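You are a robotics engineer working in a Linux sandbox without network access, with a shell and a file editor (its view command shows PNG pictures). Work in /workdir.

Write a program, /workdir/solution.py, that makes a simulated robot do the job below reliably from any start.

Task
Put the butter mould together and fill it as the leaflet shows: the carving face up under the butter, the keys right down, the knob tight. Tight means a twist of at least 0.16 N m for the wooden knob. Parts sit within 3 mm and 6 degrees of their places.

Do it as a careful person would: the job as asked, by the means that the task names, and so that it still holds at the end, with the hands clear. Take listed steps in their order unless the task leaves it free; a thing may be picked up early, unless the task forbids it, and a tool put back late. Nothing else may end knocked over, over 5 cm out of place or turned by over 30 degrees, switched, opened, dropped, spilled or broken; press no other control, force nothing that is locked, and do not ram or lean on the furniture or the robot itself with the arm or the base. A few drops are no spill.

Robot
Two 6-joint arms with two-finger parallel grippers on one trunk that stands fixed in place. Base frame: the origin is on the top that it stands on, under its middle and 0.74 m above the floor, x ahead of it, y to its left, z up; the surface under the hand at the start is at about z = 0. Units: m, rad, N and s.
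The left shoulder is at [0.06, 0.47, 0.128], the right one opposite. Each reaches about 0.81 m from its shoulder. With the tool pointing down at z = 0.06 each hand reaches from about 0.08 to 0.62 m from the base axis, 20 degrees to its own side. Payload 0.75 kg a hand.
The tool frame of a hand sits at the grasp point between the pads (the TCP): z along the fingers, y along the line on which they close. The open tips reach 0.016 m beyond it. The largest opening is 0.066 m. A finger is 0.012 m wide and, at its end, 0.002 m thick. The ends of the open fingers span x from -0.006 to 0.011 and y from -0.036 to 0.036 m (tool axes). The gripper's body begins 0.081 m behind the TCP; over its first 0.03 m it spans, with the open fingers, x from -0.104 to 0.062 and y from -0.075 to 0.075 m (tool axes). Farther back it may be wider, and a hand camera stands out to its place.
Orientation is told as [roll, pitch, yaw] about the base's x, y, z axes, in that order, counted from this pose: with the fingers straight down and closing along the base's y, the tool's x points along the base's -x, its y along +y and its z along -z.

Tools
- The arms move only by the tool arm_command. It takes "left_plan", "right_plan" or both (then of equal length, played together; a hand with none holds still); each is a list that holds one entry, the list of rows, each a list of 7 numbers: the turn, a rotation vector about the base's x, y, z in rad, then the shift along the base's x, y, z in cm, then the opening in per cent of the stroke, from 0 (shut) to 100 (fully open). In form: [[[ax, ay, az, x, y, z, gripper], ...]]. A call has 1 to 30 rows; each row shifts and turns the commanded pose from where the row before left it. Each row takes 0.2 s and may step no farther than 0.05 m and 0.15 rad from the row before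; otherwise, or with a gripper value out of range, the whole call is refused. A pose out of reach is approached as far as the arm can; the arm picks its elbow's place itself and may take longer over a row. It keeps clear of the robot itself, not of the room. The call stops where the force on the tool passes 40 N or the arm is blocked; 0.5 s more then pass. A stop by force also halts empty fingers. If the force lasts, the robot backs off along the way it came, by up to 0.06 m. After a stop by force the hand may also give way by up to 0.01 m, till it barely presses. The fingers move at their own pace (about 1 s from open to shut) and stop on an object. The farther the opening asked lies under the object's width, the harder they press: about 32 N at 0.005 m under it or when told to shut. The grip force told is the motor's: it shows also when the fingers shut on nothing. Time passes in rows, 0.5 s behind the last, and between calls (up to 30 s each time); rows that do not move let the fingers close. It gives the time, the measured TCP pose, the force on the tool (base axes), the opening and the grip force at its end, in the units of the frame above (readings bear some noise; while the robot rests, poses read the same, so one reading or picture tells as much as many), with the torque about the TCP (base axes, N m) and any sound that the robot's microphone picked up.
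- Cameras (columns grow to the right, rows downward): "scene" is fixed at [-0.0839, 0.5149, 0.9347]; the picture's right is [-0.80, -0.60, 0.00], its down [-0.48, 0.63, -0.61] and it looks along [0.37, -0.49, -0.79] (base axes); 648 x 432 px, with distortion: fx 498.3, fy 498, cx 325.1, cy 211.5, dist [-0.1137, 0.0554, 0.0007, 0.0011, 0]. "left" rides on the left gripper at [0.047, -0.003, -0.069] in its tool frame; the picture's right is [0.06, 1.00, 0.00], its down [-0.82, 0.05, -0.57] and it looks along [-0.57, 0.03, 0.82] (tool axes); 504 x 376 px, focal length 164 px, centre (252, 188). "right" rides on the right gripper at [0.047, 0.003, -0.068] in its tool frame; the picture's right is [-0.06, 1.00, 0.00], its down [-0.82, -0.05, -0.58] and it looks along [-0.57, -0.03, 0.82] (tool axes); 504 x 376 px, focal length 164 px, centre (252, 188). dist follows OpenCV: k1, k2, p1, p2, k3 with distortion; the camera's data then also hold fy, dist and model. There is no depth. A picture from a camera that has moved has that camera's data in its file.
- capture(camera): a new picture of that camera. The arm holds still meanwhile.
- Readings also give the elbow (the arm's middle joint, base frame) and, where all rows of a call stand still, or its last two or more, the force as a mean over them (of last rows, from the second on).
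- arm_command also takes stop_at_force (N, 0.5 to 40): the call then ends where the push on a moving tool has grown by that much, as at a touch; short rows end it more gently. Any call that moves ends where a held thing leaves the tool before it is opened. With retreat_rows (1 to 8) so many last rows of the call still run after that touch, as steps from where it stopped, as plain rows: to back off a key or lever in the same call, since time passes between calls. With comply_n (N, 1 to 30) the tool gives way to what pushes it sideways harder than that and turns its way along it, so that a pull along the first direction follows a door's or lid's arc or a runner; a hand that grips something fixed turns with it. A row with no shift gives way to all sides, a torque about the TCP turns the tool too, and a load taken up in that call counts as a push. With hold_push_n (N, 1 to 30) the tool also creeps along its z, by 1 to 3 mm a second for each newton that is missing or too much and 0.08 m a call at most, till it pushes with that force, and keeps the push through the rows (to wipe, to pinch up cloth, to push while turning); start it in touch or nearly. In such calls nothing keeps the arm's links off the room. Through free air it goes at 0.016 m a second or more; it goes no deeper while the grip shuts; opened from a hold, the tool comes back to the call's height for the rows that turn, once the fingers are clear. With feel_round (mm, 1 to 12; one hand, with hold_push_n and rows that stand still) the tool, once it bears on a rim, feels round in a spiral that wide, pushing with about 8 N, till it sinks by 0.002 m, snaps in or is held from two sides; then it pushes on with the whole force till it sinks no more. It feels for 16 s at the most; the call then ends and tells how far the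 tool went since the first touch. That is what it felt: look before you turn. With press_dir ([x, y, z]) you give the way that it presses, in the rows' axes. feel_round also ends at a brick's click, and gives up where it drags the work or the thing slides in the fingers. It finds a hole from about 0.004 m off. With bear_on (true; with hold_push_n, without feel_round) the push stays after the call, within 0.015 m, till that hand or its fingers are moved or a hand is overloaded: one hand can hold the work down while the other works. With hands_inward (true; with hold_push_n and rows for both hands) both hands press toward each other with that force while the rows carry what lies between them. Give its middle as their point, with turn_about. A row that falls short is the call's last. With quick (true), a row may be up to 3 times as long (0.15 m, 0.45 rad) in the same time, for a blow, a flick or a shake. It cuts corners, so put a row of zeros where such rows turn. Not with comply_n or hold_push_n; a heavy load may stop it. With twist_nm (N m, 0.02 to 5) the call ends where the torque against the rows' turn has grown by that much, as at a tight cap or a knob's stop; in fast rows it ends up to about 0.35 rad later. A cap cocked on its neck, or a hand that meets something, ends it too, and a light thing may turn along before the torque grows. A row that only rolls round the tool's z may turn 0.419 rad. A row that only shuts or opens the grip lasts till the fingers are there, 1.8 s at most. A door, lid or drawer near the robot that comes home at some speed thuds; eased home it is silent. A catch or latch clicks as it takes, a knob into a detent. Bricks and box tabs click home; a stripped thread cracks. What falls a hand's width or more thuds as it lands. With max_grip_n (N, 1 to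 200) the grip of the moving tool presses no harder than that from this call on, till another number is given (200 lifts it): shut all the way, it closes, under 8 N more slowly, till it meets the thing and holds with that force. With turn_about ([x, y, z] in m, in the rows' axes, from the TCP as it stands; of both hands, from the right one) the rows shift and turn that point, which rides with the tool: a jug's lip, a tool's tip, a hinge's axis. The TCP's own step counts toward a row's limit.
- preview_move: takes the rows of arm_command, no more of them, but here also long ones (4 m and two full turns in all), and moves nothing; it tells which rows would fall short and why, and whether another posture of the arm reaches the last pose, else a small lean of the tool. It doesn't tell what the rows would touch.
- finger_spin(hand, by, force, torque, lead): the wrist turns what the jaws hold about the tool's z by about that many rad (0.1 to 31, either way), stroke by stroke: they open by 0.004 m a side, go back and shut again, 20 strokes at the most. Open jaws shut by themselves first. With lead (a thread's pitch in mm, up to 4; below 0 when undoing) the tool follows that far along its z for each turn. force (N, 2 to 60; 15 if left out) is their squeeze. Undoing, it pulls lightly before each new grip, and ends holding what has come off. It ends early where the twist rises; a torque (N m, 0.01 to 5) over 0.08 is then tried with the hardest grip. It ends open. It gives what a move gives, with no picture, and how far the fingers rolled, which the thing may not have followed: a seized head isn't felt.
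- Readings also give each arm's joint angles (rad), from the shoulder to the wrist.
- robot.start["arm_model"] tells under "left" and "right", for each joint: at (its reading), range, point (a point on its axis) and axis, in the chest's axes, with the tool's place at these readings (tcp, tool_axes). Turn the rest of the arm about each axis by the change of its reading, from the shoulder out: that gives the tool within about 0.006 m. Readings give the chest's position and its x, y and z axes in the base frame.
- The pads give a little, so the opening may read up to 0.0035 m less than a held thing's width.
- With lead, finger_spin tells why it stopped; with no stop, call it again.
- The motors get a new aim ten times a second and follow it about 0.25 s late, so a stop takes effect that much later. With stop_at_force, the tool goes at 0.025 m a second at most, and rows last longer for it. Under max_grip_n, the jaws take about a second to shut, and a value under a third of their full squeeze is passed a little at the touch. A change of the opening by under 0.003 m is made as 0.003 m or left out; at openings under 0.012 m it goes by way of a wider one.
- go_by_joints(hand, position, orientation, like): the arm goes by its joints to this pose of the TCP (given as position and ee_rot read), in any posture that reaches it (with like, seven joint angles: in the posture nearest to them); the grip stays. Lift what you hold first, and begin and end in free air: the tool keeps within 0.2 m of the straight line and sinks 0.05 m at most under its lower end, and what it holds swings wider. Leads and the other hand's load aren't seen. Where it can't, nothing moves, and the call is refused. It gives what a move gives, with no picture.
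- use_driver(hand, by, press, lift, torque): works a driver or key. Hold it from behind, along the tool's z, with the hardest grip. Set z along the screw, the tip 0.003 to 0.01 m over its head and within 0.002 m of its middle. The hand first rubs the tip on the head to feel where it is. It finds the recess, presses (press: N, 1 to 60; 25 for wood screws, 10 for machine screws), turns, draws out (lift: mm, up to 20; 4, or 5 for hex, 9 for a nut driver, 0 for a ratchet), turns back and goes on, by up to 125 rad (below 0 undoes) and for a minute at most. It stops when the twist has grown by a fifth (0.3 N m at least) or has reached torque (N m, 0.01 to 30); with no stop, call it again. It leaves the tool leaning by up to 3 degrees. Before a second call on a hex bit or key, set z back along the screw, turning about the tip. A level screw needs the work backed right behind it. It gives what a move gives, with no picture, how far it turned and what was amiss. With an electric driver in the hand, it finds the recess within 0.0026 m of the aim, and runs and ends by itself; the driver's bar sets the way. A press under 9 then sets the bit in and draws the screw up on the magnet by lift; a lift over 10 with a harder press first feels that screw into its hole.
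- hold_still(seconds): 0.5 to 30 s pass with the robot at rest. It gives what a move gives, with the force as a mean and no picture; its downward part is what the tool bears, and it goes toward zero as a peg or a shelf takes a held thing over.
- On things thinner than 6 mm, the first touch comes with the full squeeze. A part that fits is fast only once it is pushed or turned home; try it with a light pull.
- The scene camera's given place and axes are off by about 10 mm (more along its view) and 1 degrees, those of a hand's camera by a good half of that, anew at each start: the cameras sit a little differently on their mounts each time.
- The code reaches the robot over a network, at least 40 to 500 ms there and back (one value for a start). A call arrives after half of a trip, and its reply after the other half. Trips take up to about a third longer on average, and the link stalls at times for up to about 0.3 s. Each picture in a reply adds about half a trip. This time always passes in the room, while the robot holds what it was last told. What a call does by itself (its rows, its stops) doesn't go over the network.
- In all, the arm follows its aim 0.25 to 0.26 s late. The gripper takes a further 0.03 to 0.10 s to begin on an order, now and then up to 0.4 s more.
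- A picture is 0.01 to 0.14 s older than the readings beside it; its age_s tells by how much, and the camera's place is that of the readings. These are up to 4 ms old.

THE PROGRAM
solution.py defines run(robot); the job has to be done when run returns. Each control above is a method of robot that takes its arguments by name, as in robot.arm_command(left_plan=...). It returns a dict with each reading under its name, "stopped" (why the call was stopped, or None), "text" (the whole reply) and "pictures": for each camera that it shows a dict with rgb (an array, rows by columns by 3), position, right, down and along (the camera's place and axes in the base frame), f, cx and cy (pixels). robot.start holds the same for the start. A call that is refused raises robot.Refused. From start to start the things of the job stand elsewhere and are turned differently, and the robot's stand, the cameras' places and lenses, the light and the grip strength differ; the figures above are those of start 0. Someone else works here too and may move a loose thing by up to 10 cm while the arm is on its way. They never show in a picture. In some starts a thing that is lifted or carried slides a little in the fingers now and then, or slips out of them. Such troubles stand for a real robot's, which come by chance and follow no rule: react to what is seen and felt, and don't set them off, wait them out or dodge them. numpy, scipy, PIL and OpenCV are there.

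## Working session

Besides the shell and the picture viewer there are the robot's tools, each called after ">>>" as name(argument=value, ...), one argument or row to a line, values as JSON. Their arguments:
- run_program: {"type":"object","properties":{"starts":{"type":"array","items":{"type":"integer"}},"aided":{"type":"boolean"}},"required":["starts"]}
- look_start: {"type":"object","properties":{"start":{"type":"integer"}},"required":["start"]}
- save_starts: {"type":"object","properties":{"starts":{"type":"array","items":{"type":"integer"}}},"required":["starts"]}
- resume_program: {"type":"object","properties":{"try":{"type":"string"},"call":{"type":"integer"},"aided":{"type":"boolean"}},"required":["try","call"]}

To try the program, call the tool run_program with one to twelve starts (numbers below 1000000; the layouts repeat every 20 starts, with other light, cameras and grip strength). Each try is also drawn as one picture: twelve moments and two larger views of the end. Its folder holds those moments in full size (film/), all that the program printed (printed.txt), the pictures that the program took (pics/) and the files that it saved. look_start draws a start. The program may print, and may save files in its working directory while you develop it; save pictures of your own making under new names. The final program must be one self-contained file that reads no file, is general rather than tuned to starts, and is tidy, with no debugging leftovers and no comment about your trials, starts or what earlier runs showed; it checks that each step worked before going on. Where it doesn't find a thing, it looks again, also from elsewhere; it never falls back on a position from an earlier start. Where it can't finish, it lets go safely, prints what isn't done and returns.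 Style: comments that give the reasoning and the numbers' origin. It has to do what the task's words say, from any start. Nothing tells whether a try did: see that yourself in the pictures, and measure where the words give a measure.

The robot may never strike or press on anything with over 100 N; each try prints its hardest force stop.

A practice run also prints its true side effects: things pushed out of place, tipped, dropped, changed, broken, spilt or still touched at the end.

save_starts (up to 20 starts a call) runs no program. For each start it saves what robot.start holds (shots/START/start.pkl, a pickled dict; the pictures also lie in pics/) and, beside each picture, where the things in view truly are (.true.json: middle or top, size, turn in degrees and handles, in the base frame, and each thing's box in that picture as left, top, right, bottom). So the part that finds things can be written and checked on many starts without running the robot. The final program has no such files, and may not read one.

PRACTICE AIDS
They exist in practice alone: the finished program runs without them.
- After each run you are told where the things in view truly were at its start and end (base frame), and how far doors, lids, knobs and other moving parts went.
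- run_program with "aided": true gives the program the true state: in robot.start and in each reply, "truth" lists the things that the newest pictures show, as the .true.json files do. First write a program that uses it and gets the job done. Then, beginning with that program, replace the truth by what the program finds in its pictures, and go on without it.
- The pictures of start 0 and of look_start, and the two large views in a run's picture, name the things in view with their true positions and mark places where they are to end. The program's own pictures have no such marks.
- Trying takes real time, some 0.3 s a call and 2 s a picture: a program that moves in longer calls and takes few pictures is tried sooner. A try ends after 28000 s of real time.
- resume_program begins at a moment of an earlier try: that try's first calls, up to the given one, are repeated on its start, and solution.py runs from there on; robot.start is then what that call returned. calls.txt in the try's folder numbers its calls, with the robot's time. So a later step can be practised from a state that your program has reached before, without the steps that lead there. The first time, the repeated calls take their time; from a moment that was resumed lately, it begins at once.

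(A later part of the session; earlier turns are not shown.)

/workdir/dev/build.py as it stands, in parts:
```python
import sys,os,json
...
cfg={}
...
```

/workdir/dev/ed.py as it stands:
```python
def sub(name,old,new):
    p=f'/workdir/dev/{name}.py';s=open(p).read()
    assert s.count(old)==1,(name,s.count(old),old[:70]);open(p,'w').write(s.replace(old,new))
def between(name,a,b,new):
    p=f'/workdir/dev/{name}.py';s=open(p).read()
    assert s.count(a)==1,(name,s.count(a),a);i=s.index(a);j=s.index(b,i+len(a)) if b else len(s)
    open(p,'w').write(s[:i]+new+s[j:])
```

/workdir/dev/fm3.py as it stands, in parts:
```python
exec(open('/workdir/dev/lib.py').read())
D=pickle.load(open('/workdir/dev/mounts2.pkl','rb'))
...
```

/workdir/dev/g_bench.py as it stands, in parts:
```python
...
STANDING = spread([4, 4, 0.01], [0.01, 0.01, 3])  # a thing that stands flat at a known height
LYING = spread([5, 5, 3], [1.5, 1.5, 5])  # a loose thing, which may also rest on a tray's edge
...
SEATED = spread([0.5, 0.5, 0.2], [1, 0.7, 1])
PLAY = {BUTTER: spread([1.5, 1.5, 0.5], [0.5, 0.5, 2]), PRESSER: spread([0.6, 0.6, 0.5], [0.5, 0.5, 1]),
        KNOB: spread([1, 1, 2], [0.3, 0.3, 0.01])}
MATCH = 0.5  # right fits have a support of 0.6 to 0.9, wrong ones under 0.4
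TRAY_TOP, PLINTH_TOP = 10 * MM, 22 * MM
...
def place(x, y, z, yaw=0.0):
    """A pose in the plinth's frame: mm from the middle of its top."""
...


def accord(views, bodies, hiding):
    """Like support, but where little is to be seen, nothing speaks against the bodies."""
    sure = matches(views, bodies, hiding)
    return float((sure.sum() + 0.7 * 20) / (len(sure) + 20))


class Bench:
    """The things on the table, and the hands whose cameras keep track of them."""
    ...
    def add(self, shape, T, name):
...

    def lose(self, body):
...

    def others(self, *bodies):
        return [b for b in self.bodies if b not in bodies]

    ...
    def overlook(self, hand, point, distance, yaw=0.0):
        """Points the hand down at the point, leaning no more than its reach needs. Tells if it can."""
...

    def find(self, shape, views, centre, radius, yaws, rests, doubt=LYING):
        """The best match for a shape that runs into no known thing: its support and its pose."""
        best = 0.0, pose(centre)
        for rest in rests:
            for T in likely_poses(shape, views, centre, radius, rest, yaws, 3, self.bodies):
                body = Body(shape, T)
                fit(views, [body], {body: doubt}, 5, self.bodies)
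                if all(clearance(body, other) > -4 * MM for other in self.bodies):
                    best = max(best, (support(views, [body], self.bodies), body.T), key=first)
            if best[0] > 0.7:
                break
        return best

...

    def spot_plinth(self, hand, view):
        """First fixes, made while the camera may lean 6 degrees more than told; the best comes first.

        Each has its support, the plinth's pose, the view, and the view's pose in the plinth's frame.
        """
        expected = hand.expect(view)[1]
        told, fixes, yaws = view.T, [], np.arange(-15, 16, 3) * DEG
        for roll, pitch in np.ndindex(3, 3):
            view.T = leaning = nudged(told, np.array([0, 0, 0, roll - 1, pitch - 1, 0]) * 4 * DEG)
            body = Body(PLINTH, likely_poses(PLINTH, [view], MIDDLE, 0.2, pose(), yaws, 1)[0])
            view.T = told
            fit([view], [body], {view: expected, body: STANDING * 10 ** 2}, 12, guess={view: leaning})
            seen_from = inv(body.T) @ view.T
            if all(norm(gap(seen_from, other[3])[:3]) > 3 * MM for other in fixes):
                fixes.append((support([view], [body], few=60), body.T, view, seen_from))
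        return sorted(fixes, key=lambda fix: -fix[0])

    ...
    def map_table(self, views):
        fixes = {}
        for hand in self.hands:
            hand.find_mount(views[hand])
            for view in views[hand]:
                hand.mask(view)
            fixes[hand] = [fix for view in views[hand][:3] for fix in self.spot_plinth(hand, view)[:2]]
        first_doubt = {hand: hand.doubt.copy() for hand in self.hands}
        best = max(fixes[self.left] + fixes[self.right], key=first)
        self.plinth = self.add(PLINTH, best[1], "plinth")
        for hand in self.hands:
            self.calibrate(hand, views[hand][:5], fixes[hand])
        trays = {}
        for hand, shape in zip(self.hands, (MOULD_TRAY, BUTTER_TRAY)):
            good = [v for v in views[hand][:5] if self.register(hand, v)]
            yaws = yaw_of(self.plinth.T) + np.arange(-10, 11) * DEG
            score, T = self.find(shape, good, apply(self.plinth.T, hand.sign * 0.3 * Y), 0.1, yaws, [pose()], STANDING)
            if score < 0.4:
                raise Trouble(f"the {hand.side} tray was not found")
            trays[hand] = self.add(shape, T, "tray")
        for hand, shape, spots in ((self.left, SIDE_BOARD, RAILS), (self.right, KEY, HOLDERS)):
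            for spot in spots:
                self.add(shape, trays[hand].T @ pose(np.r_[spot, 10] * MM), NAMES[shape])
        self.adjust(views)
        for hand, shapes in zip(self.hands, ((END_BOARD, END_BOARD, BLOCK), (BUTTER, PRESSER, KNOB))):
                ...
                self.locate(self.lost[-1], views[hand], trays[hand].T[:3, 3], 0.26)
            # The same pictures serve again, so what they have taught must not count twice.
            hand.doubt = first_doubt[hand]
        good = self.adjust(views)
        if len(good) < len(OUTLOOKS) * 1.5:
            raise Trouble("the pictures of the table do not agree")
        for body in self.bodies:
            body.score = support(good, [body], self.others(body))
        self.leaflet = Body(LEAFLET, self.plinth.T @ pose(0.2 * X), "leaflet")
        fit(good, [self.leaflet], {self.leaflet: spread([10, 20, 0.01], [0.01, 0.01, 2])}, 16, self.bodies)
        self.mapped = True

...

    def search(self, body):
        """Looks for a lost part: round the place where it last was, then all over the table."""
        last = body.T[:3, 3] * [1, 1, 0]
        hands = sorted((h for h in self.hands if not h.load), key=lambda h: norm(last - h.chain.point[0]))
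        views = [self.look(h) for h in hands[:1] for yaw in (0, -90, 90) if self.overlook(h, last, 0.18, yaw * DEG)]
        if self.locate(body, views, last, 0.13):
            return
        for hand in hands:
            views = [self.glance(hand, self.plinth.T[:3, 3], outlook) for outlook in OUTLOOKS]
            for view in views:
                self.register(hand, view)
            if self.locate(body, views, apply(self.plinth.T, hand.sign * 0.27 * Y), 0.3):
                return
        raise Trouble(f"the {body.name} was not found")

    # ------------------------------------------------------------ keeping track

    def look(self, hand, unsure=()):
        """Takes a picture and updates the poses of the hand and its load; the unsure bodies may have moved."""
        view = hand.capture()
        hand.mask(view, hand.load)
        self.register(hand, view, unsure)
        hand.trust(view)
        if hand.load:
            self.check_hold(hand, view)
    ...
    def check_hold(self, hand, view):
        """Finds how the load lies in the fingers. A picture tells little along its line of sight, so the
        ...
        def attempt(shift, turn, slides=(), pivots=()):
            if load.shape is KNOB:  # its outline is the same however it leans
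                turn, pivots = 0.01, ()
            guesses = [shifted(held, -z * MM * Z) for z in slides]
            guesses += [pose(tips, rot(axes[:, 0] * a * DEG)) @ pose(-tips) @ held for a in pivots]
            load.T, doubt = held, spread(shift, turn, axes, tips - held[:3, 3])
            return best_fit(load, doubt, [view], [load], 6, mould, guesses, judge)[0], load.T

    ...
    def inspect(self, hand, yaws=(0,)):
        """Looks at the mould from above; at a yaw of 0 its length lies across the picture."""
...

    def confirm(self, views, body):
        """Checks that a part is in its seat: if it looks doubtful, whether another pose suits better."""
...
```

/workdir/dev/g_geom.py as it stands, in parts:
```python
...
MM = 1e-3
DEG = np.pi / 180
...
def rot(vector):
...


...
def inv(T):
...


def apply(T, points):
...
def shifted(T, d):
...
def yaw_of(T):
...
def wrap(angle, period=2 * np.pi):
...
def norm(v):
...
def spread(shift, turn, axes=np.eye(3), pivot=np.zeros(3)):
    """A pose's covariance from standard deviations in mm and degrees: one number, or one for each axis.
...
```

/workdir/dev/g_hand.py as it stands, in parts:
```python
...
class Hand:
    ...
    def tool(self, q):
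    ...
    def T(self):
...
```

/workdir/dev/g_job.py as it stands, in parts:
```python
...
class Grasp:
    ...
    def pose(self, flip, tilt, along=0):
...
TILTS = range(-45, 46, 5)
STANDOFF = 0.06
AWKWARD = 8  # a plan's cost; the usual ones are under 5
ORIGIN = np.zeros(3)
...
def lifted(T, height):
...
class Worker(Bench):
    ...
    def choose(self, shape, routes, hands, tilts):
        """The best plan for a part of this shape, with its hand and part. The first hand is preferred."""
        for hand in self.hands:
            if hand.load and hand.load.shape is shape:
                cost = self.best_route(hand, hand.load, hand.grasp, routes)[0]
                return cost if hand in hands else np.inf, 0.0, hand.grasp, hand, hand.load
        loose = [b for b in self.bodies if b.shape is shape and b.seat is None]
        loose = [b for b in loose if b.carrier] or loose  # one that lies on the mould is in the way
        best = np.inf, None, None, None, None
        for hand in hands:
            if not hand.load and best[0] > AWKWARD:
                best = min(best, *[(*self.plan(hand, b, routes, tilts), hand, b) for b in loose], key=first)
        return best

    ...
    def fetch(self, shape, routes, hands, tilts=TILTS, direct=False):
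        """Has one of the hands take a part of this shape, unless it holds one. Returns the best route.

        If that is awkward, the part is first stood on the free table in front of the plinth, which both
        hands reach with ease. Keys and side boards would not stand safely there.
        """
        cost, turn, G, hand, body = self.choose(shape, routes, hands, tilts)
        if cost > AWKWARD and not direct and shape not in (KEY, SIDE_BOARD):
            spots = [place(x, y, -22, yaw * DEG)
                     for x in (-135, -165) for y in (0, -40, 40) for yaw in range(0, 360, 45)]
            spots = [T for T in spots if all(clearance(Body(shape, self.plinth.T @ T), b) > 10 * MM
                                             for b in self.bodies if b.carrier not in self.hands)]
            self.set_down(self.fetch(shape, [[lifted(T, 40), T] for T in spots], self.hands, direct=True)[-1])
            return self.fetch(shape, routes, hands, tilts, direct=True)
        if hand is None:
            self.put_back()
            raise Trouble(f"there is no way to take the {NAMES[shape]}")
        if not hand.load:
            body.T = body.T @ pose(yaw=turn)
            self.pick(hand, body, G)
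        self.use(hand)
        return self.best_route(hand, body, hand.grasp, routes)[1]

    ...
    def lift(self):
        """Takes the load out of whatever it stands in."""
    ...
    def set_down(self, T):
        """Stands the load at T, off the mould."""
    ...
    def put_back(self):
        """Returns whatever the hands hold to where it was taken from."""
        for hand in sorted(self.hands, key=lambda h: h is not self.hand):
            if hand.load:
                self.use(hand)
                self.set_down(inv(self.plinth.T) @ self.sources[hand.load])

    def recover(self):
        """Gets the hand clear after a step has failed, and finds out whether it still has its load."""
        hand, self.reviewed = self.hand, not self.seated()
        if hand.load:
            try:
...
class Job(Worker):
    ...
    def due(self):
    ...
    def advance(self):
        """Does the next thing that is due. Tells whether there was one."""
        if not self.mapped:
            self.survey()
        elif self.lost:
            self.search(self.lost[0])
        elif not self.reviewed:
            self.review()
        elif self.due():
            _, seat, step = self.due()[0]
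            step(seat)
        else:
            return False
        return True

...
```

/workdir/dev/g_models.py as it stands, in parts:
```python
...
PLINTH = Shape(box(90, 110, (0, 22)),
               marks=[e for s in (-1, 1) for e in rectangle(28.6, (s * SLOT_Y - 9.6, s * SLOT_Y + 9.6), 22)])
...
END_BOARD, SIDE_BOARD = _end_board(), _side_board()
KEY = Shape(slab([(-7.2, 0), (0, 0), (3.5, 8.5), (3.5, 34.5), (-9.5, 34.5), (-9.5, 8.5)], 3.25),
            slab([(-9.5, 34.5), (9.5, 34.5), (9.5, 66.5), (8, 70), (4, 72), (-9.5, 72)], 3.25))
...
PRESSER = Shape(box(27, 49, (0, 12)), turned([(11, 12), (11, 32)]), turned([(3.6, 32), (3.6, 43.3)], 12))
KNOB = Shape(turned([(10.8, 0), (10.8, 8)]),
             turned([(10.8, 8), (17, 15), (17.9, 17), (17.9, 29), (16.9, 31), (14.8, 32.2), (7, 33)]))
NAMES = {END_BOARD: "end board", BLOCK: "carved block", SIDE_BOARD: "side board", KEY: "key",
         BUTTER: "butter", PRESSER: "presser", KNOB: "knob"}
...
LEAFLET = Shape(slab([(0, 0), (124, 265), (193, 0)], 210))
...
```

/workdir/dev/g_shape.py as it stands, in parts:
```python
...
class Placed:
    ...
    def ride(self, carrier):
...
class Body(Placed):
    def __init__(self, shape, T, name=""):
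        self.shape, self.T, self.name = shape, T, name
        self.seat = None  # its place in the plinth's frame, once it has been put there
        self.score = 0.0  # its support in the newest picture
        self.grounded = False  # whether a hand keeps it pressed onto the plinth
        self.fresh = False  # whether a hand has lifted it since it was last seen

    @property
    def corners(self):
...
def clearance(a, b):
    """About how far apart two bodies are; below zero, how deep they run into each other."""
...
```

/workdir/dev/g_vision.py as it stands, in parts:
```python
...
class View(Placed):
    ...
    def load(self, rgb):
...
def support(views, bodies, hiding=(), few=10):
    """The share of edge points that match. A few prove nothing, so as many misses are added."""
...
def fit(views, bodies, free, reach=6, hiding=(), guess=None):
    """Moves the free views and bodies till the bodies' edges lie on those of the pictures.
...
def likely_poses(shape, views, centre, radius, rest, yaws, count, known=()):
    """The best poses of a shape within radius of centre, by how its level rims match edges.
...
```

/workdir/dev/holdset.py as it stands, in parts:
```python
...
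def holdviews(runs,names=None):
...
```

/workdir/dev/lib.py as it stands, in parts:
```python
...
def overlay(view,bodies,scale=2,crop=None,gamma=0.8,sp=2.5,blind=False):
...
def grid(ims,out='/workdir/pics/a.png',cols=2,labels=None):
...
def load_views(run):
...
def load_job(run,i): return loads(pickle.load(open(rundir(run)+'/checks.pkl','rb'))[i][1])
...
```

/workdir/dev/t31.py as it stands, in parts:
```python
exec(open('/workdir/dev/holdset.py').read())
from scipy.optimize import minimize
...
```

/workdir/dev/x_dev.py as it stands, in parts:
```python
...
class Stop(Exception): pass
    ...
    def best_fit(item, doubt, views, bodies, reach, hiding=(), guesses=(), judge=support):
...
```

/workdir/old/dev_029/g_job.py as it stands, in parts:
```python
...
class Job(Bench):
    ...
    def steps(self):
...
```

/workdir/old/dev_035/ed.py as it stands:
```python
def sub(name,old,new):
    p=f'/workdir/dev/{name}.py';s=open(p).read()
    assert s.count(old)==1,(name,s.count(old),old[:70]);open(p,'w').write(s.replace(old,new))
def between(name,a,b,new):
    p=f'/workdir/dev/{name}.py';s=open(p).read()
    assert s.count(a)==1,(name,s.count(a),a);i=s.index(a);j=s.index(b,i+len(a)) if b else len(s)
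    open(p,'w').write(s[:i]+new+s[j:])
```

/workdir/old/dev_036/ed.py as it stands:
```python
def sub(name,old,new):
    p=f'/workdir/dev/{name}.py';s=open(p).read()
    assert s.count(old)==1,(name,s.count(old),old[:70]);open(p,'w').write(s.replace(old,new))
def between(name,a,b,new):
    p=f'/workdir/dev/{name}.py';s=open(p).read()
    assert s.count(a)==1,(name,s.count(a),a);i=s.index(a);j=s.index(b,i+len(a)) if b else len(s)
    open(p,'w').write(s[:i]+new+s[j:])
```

View /workdir/pics/a.png

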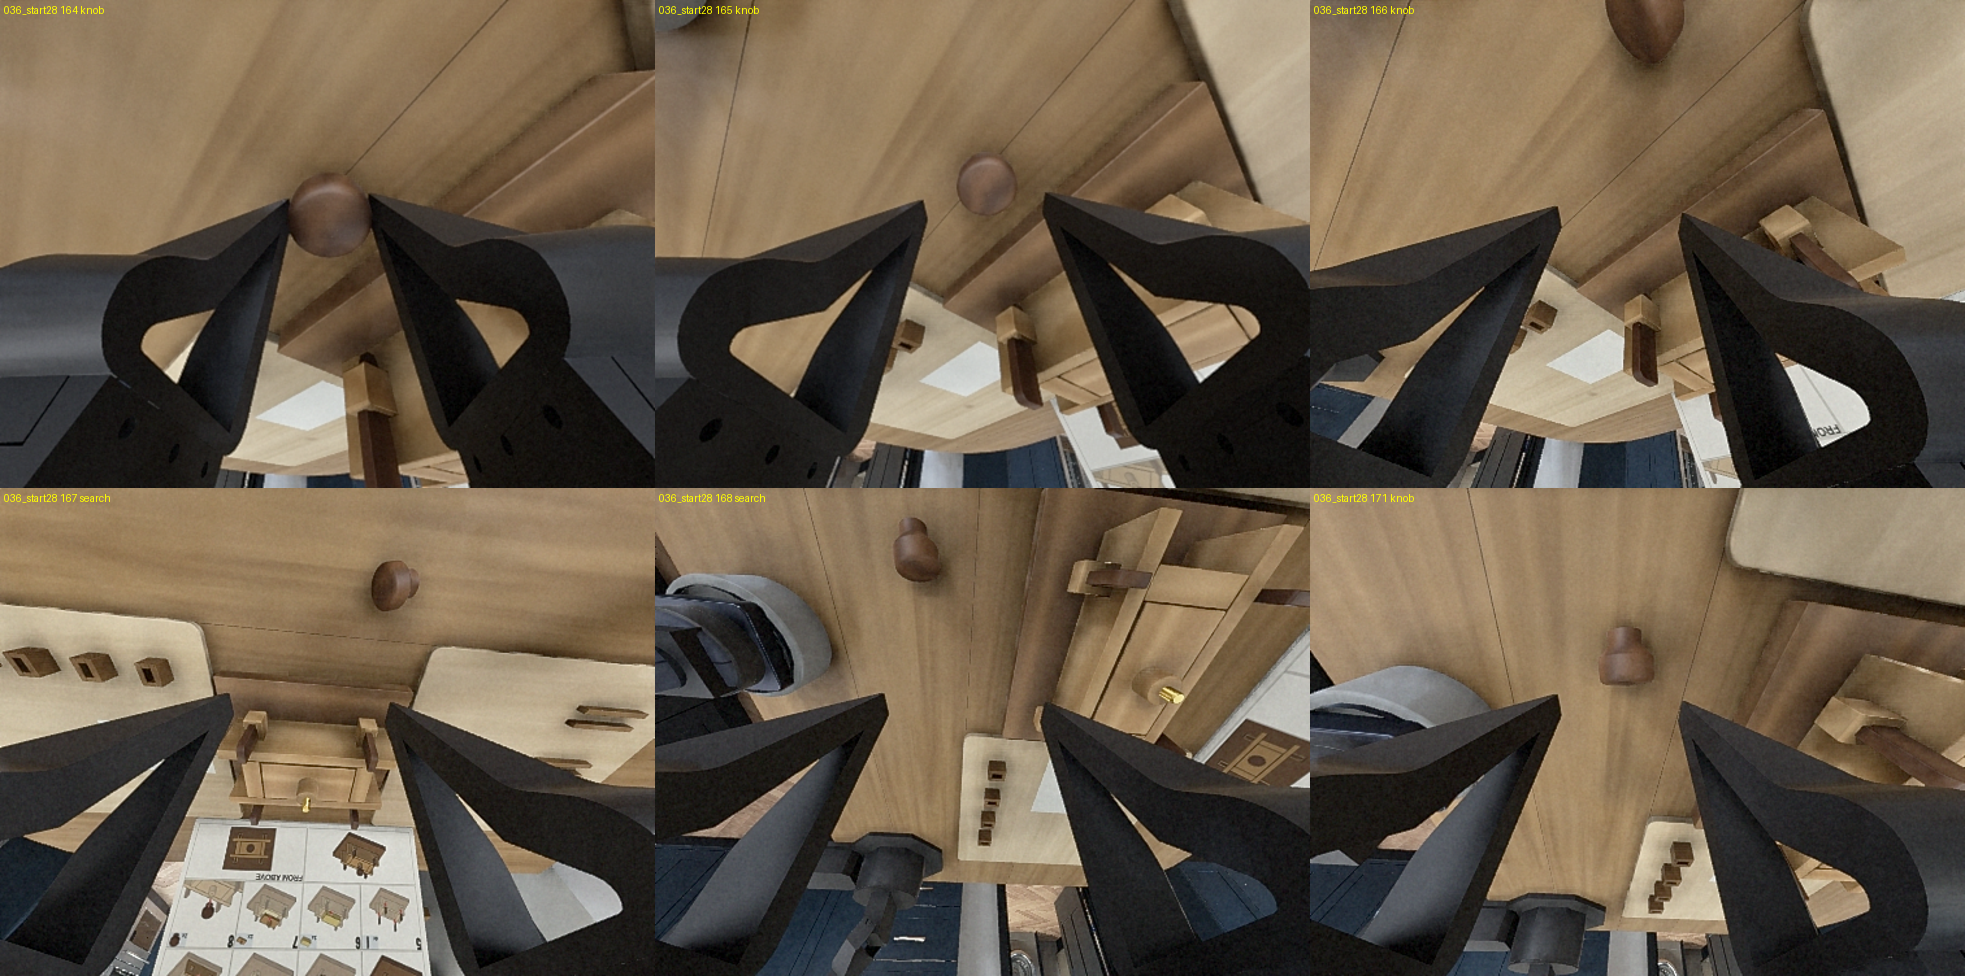

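```bash
cd /workdir; export OMP_NUM_THREADS=1 OPENBLAS_NUM_THREADS=1; cat > /tmp/e2.py <<'EOF'
exec(open('/workdir/dev/ed.py').read())
sub('g_bench','''def accord(''','''def rests(shape):
    """The ways in which a loose part may rest: on a tray, the table or the plinth, an end board also flat."""
    levels = (TRAY_TOP, 0, PLINTH_TOP)
    flat = [pose((z + 9 * MM) * Z, rot(X * angle * DEG)) for z in levels[:2] for angle in (-90, 90)]
    return [pose(z * Z) for z in levels] + flat * (shape is END_BOARD)


def toppled(knob):
    """Poses on its side for a knob that seems to stand there: it then leans 67 degrees, its middle as high."""
    return [knob @ pose(KNOB.centre, rot(Z * heading * DEG) @ rot(X * 67 * DEG)) @ pose(-KNOB.centre)
            for heading in range(0, 360, 20)]


def accord(''')
between('g_bench','''    def find(self''','''    def spot_plinth''','''    def find(self, shape, views, centre, radius, yaws, doubt=LYING):
        """The best match for a shape that runs into no known thing: its support and its pose."""
        def rate(T):
            body = Body(shape, T)
            fit(views, [body], {body: doubt}, 5, self.bodies)
            free = all(clearance(body, other) > -4 * MM for other in (*self.bodies, self.leaflet))
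            return free * support(views, [body], self.bodies), body.T

        best = 0.0, pose(centre)
        for rest in rests(shape) if shape in NAMES else [pose()]:
            poses = likely_poses(shape, views, centre, radius, rest, yaws, 3, self.bodies)
            poses += toppled(poses[0]) if shape is KNOB else []
            best = max(best, *map(rate, poses), key=first)
            if best[0] > 0.7:
                break
        return best

    def locate(self, body, views, centre, radius):
        """Takes a lost part back among the known things if these views show it."""
        views = [v for v in views if v.score >= MATCH]
        if views:
            yaws = [0.0] if body.shape is KNOB else np.arange(-90, 90, 4) * DEG
            body.score, T = self.find(body.shape, views, centre, radius, yaws)
            if body.score >= MATCH:
                self.regain(body, T)
        return body in self.bodies

''')
sub('g_bench','''    def others(self''','''    def regain(self, body, T):
        body.T = T
        self.lost.remove(body)
        self.bodies.append(body)

    def others(self''')
sub('g_bench','0.1, yaws, [pose()], STANDING)','0.1, yaws, STANDING)')
sub('g_bench','''        self.leaflet = Body(LEAFLET, self.plinth.T @ pose(0.2 * X), "leaflet")
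''','')
sub('g_bench','''        self.plinth = self.add(PLINTH, best[1], "plinth")
''','''        self.plinth = self.add(PLINTH, best[1], "plinth")
        self.leaflet = Body(LEAFLET, self.plinth.T @ pose(0.2 * X), "leaflet")
''')
between('g_bench','''    def search(self''','''        for hand in hands:
            views = [self.glance''','''    def search(self, body, seat):
        """Looks for a lost part: round the place where it last was, in its seat, then all over the table."""
        last = body.T[:3, 3] * [1, 1, 0]
        hands = sorted((h for h in self.hands if not h.load), key=lambda h: norm(last - h.chain.point[0]))
        views = [self.look(h) for h in hands[:1] for yaw in (0, -90, 90) if self.overlook(h, last, 0.18, yaw * DEG)]
        if self.locate(body, views, last, 0.13):
            return
        if norm((self.plinth.T @ seat - body.T)[:2, 3]) < 0.1 and self.has_dropped_in(hands[0], body, seat):
            return
''')
sub('g_bench','''    # ------------------------------------------------------------ keeping track
''','''    def has_dropped_in(self, hand, body, seat):
        """Takes a lost part back if it is clearly seen in its seat, or next to that."""
        views = self.inspect(hand, (0, -90, 90))
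        body.ride(self.plinth)
        self.regain(body, self.plinth.T @ seat)
        body.seat = seat
        fit(views, [body], {body: PLAY.get(body.shape, SEATED)}, 4, self.others(body))
        with contextlib.suppress(Trouble):
            self.confirm(views, body)
        if body in self.bodies and support(views, [body], self.others(body)) < 0.55:
            self.lose(body)
        return body in self.bodies

    # ------------------------------------------------------------ keeping track
''')
sub('g_job','''            self.search(self.lost[0])
''','''            body = self.lost[0]
            seat = next(seat for shape, seat, _ in self.due() if shape is body.shape)
            self.search(body, lifted(seat, 7) if body.shape is KNOB else seat)  # a knob drops as far as the thread
''')
EOF
python3 /tmp/e2.py; cat > /tmp/t.py <<'EOF'
exec(open('/workdir/dev/lib.py').read())
import time
V=load_views('036_start28');job=load_job('036_start28',15);k=job.lost[0]
for idx in ((167,168,169),(172,173,174),(189,190,191)):
    t=time.time();s,T=job.find(KNOB,[V[i] for i in idx],k.T[:3,3]*[1,1,0],0.13,[0.0]);print(s,apply(T,KNOB.centre),T[:3,2],time.time()-t)
job.regain(k,T);k.score=s
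seat=job.steps[-1][1]
routes = [[lifted(seat, z) @ pose(yaw=yaw * DEG) for z in (28, 8)] for yaw in range(0, 360, 30)]
print(job.choose(KNOB,routes,[job.left],[0])[0])
spots = [place(x, y, -22, yaw * DEG) for x in (-135, -165) for y in (0, -40, 40) for yaw in range(0, 360, 45)]
spots = [T for T in spots if all(clearance(Body(KNOB, job.plinth.T @ T), b) > 10 * MM for b in job.bodies)]
t=time.time();r=job.choose(KNOB,[[lifted(T, 40), T] for T in spots],job.hands,TILTS);print(r[0],r[1]/DEG,r[2],r[3].side,time.time()-t);print(k.T@pose(yaw=r[1])@r[2])
for v in (171,175): 
    b=Body(KNOB,T);print(best_fit(b,spread([2, 2, 0.7], [0.5, 0.5, 2]),[V[v]],[b],6)[0])
V=load_views('036_start27');print([(i,v.e['label']) for i,v in enumerate(V) if v.e['label']=='search'])
EOF
python3 /tmp/t.py; cat runs/036_start27/printed.txt | tail -12
```

```text
0.724528598683814 [0.17 0.08 0.02] [ 0.06 -0.91  0.4 ] 1.3602328300476074
0.7373728296707979 [0.17 0.08 0.02] [ 0.12 -0.91  0.39] 0.6608006954193115
0.42936830180310015 [0.3  0.04 0.04] [ 0.01 -0.01  1.  ] 1.7592442035675049
inf
3.583732308067108 119.99999999999999 [[-0.    1.    0.    0.  ]
 [ 0.82  0.   -0.57  0.01]
 [-0.57 -0.   -0.82  0.04]
 [ 0.    0.    0.    1.  ]] left 13.61008358001709
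[[-0.72 -0.49  0.49  0.29]
 [-0.4   0.87  0.29  0.04]
 [-0.57  0.01 -0.82  0.06]
 [ 0.    0.    0.    1.  ]]
0.2788093644970397
0.3126830320976765
[(131, 'search'), (132, 'search'), (133, 'search')]
Trouble: the right arm was stopped in row 5 (right hand): the held thing left the tool; the commanded pose is now the measured one.
Trouble: there is no way to take the butter.
Trouble: there is no way to take the butter.
Trouble: there is no way to take the butter.
Trouble: there is no way to take the butter.
Trouble: there is no way to take the butter.
Trouble: there is no way to take the butter.
Trouble: there is no way to take the butter.
Trouble: there is no way to take the butter.
0:survey@0 1:end@43 2:end@76 3:carved@108 4:side@137 5:side@191 6:key@277 7:key@319 8:key@361 9:key@402 10:butter@444 ! 11:search@477 12:review@502 13:butter@504 ! 14:review@506 15:butter@508 ! 16:review@510 17:butter@512 ! 18:review@514 19:butter@516 ! 20:review@518 21:butter@520 ! 22:review@522 23:butter@524 ! 24:review@526 25:butter@528 ! 26:review@530 27:butter@532 ! 28:review@534 t 1088 cpu 107
```

```bash
cd /workdir; export OMP_NUM_THREADS=1 OPENBLAS_NUM_THREADS=1; cat > /tmp/t.py <<'EOF'
exec(open('/workdir/dev/lib.py').read())
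import time
V=load_views('036_start28');job=load_job('036_start28',15);k=job.lost[0]
S=[i for i,v in enumerate(V) if v.e['label']=='search'];print(S)
for i in S[::3]:
    W=V[i:i+3];tr=[t for w in W for t in (w.e['truth'] or []) if 'knob' in t['name']];c=np.array(tr[-1]['centre'])
    P=likely_poses(KNOB,W,c*[1,1,0]+[0.04,-0.03,0],0.13,pose(),[0.0],6,job.bodies)
    print(i,c,tr[-1]['tilt'],[round(norm((p[:3,3]-c)[:2])/MM) for p in P])
    s,T=job.find(KNOB,W,c*[1,1,0]+[0.04,-0.03,0],0.13,[0.0]);print('   ',s,(apply(T,KNOB.centre)-c)/MM,T[:3,2])
    if i==167:
        b=Body(KNOB,T);print('   check',best_fit(b,spread([2, 2, 0.7], [0.5, 0.5, 2]),[V[171]],[b],6)[0]);grid([overlay(V[j],[b],3,(180,20,340,180)) for j in (167,168,169,171)],cols=4)
EOF
python3 /tmp/t.py
```

```text
[167, 168, 169, 172, 173, 174, 184, 185, 186, 189, 190, 191, 210, 211, 212, 231, 232, 233]
167 [0.15 0.08 0.02] 65 [18, 27, 106, 18, 100, 185]
    0.7633248549320912 [18.47  1.35  0.65] [ 0.1  -0.92  0.38]
   check 0.6309983059811175
172 [0.15 0.08 0.02] 65 [19, 103, 19, 30, 28, 119]
    0.741725062861895 [18.37  1.07  0.96] [ 0.1  -0.91  0.4 ]
184 [0.26 0.04 0.04] 65 [153, 228, 110, 4, 174, 163]
    0.49691840619943095 [36.74 -0.29  0.79] [0. 0. 1.]
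189 [0.26 0.04 0.04] 65 [158, 182, 102, 166, 151, 163]
    0.43515454852524954 [38.58  0.72  0.89] [ 0.01 -0.    1.  ]
210 [0.26 0.04 0.04] 65 [183, 156, 166, 153, 102, 149]
    0.487850737705909 [ -27.6  -151.64  -12.11] [0.02 0.   1.  ]
231 [0.26 0.04 0.04] 65 [183, 159, 165, 151, 102, 163]
    0.42725168359140414 [38.7   1.36  0.14] [ 0. -0.  1.]
```

View /workdir/pics/a.png

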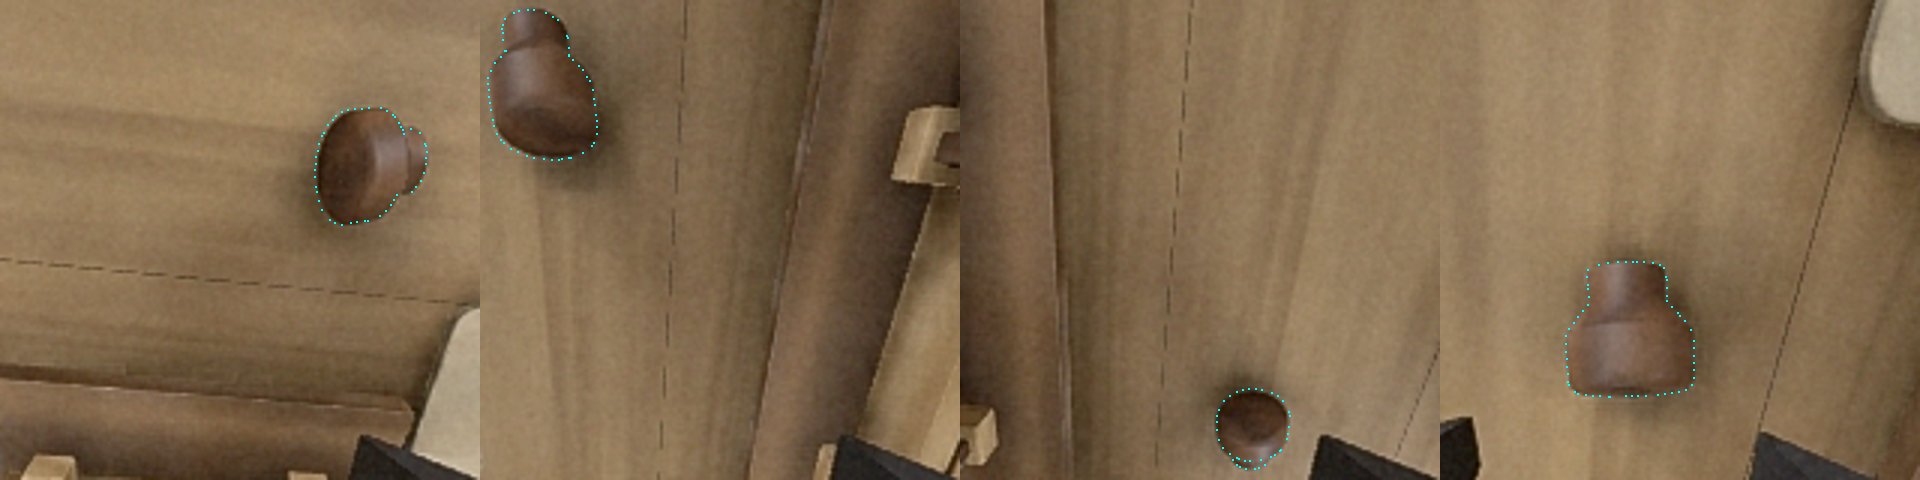

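```bash
cd /workdir; export OMP_NUM_THREADS=1 OPENBLAS_NUM_THREADS=1; cat dev/holdset.py | cut -c1-260; cat > /tmp/e3.py <<'EOF'
exec(open('/workdir/dev/ed.py').read())
sub('g_bench','''            if load.shape is KNOB:  # its outline is the same however it leans
                turn, pivots = 0.01, ()
            guesses = [shifted(held, -z * MM * Z) for z in slides]
            guesses += [pose(tips, rot(axes[:, 0] * a * DEG)) @ pose(-tips) @ held for a in pivots]
''','''            turns = [axes[:, 0] * angle for angle in pivots]
            if load.shape is KNOB:  # its outline is the same however it leans
                turn, turns = 0.01, []
            elif load.shape is PRESSER:  # it may also turn about its round boss
                turn, turns = [*turn[:2], 2], turns + [Z * angle for angle in (-10, -5, 5, 10)]
            guesses = [shifted(held, -z * MM * Z) for z in slides]
            guesses += [pose(tips, rot(t * DEG)) @ pose(-tips) @ held for t in turns]
''')
EOF
python3 /tmp/e3.py
```

```text
exec(open('/workdir/dev/lib.py').read())
TN={'end board':'end board','side board':'side board','key':'walnut key','carved block':'carved block','butter':'butter block','presser':'presser plate','knob':'wooden knob'}
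def mkview(e):
    T=e['told'];v=View(dict(rgb=e['rgb'],f=e['f'],cx=252,cy=188,position=T[:3,3],right=T[:3,0],down=T[:3,1],along=T[:3,2]))
    v.T=e['T'];v.q=e['q'];v.width=e['width'];v.e=e;v.bodies=[Body(*b) for b in e['bodies']];v.score=1;return v
def holdviews(runs,names=None):
    for r in runs:
        E=loads(open(rundir(r)+'/views.pkl','rb').read());last=None
        for i,e in enumerate(E):
            k=e['load']
            if k is None or e['truth'] is None: last=None;continue
            name=NAMES[e['bodies'][k][0]]
            if names and name not in names: last=None;continue
            v=mkview(e);L=v.bodies[k];v.name=name;v.i=i;v.run=r.split('/')[-1];v.L=L;finger_blind(v)
            v.tool=v.T@inv(e['mount']);L.T=v.tool@e['hold']
            P=[t for t in e['truth'] if t['name']=='mould plinth'];P=P[0] if P else lastP;lastP=P
            plinth=[b for b in v.bodies if b.shape is PLINTH][0];v.plinth=plinth
            v.fix=pose(np.array(P['centre'])-[0,0,.011],yaw=(P['yaw']+90)*DEG if abs(P['yaw']+90)>1.5 else 0)@inv(plinth.T)
            c=apply(v.fix@L.T,L.shape.centre);C=[t for t in e['truth'] if t['name']==TN[name]]
            v.true=min(C,key=lambda t:norm(np.array(t['centre'])-c)) if C else None
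            if v.true and norm(np.array(v.true['centre'])-c)>0.03: v.true=None
            seats=e.get('seats')
            v.others=[b for j,b in enumerate(v.bodies) if j!=k and b.shape in NAMES and (seats[j] is not None if seats else norm((b.T-plinth.T)[:2,3])<0.09)]
            v.first=last!=(k,e['side']);last=(k,e['side']);v.near=norm((L.T-plinth.T)[:2,3])<0.12
            yield v
def err(v,T):
    if v.true is None: return None
    A=v.fix@T;tilt=np.degrees(np.arccos(min(A[2,2],1)))
    return np.r_[(apply(A,v.L.shape.centre)-v.true['centre'])/MM,tilt-v.true['tilt']]
RUNS=sorted(glob.glob('/workdir/runs/029*')+glob.glob('/workdir/runs/030*'))
def report(R,detail=True):
    for name in TN:
        E=[e for e in R if e[0]==name]
        if not E: continue
        A=np.array([e[3] for e in E]);print(name,len(A),'mean',A.mean(0),'sd',A.std(0))
        bad=[e for e in E if abs(e[3][3])>2.2 or norm(e[3][:3]-np.median(A[:,:3],0))>2.8]
        print('   bad',len(bad),*[f'{e[1][2:]}#{e[2]}{e[3].round(1)}' for e in bad[:14]*detail])
```

```bash
cd /workdir; export OMP_NUM_THREADS=1 OPENBLAS_NUM_THREADS=1; cat > /tmp/t.py <<'EOF'
exec(open('/workdir/dev/holdset.py').read())
class H:
    def mask(s,v,load=None): pass
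def replay(runs,name):
    for r in runs:
        o=[];local=None
        for v in holdviews([r],[name]):
            h=H();h.T=v.tool;b=Bench.__new__(Bench);b.plinth=v.plinth;b.bodies=v.bodies
            for x in v.others: x.seat=1
            L=v.L;old=L.T;h.load=L
            if v.first: local=inv(v.tool)@L.T;sc=0.7
            L.T=v.tool@local;L.score=sc;L.fresh=v.first
            b.check_hold(h,v);local=inv(v.tool)@L.T;sc=L.score
            if v.true:
                e=lambda T:wrap(yaw_of(v.fix@T)/DEG-v.true['yaw']-90,180)
                o.append(f'{v.i}:{e(old):.0f}/{e(L.T):.0f}({sc:.2f})'.replace('0.','.'))
        print(r[-7:],' '.join(o[:14]))
replay(sorted(glob.glob('/workdir/runs/036*'))+glob.glob('/workdir/runs/033_start21'),'presser')
EOF
python3 /tmp/t.py
```

```text
start22 151:-0/-0(.75) 152:-0/-0(.77) 153:-0/-0(.72) 154:0/0(.72) 155:-0/-0(.63) 156:0/0(.74) 157:-0/-0(.81)
start24 
start26 148:1/1(.73) 149:1/1(.75) 150:-0/-0(.72) 151:-0/-0(.72) 152:0/-0(.69) 153:0/-0(.69) 154:-0/-0(.79)
start27 
start28 150:-0/-0(.79) 151:-0/-0(.74) 152:-0/-0(.70) 153:-0/-0(.65) 154:0/0(.70) 155:-0/-0(.80)
start29 151:0/0(.74) 152:-0/-0(.73) 153:-0/-0(.66) 154:-0/0(.70) 155:-0/-0(.71) 156:0/0(.80) 157:-0/-0(.73)
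start30 149:0/0(.78) 150:0/0(.74) 151:0/-0(.72) 152:4/-0(.73) 153:6/-0(.71) 154:8/0(.72) 155:8/-0(.62) 157:8/-0(.73) 158:8/-0(.73) 159:8/-0(.70) 160:8/-0(.72) 161:9/0(.68) 162:9/-0(.66) 164:9/-0(.73)
start31 
start34 178:0/0(.77) 179:-0/-0(.70) 180:-0/-0(.66) 181:0/0(.70) 182:0/0(.70) 183:-0/-0(.75) 184:0/0(.73)
start35 
start38 135:-0/-0(.82) 136:0/0(.72) 137:0/0(.79) 138:-0/-0(.79) 139:0/0(.75) 140:0/0(.82)
start56 130:0/0(.72) 131:0/-0(.63) 132:-0/-0(.69) 133:0/0(.70) 134:0/0(.67) 135:-0/0(.60) 136:-0/-0(.80)
start21 138:-1/-1(.81) 139:-5/-2(.72) 140:-5/-1(.68) 141:-6/-2(.70) 142:-4/-1(.66) 143:-2/-1(.70)
```

```bash
cd /workdir; export OMP_NUM_THREADS=1 OPENBLAS_NUM_THREADS=1; cat > /tmp/t.py <<'EOF'
exec(open('/workdir/dev/lib.py').read())
import time
job=load_job('036_start22',1)
E=[b for b in job.bodies if b.shape is END_BOARD];job.bodies.remove(E[1]);k=E[0];p=k.T[:3,3].copy();print(p)
spots = [place(x, y, -22, yaw * DEG) for x in (-135, -165) for y in (0, -40, 40) for yaw in range(0, 360, 45)]
spots = [T for T in spots if all(clearance(Body(END_BOARD, job.plinth.T @ T), b) > 10 * MM for b in job.bodies)]
for h in range(0,360,60):
    k.T=pose(p*[1,1,0]+[0,0,0.019],rot(Z*h*DEG)@rot(X*90*DEG))
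    t=time.time();r=job.choose(END_BOARD,[[lifted(T, 40), T] for T in spots],job.hands[:1],range(-60,61,5));print(h,r[0],None if r[2] is None else (r[2][:3,2],(k.T@pose(yaw=r[1])@r[2])[:3,2]),round(min(clearance(k,b) for b in job.others(k))/MM),time.time()-t)
EOF
python3 /tmp/t.py
```

```text
[0.3  0.32 0.01]
0 3.961898811509843 (array([ 0.  , -0.82, -0.57]), array([ 0.  ,  0.57, -0.82])) -1 1.1802775859832764
60 3.494850970280793 (array([ 0.  , -0.77, -0.64]), array([-0.56,  0.32, -0.77])) -8 0.49376678466796875
120 inf None -9 0.6298065185546875
180 inf None -5 0.9373619556427002
240 inf None -8 0.36326098442077637
300 3.061738831250333 (array([ 0.  , -0.71, -0.71]), array([ 0.61,  0.35, -0.71])) -9 0.7357504367828369
```

```bash
cd /workdir; export OMP_NUM_THREADS=1 OPENBLAS_NUM_THREADS=1; cat > /tmp/e4.py <<'EOF'
exec(open('/workdir/dev/ed.py').read())
sub('g_job','''            self.set_down(self.fetch(shape, [[lifted(T, 40), T] for T in spots], self.hands, direct=True)[-1])
''','''            ways = [[lifted(T, 40), T] for T in spots]
            self.set_down(self.fetch(shape, ways, self.hands, range(-55, 56, 5), direct=True)[-1])
''')
sub('g_job','''        if hand.load:
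            self.lift()
        else:
''','''        if hand.load:
            self.lift()
            # A part may have shifted in the fingers in a way that the pictures do not make out.
            hand.load.failures += 1
            if (hand.load.score < 0.4 or hand.load.failures % 2 == 0) and hand.load.shape not in SLENDER:
                self.put_back()
        else:
''')
sub('g_job','shape not in (KEY, SIDE_BOARD):','shape not in SLENDER:')
sub('g_job','''        hands reach with ease. Keys and side boards would not stand safely there.
''','''        hands reach with ease.
''')
sub('g_job','''STANDOFF = 0.06
''','''SLENDER = KEY, SIDE_BOARD  # they stand safely only in their holders
STANDOFF = 0.06
''')
sub('g_shape','''        self.fresh = False  # whether a hand has lifted it since it was last seen
''','''        self.fresh = False  # whether a hand has lifted it since it was last seen
        self.failures = 0  # how many steps have failed while a hand held it
''')
EOF
python3 /tmp/e4.py; python3 dev/build.py x_dev troubles=6
```

```text
1977 lines
```

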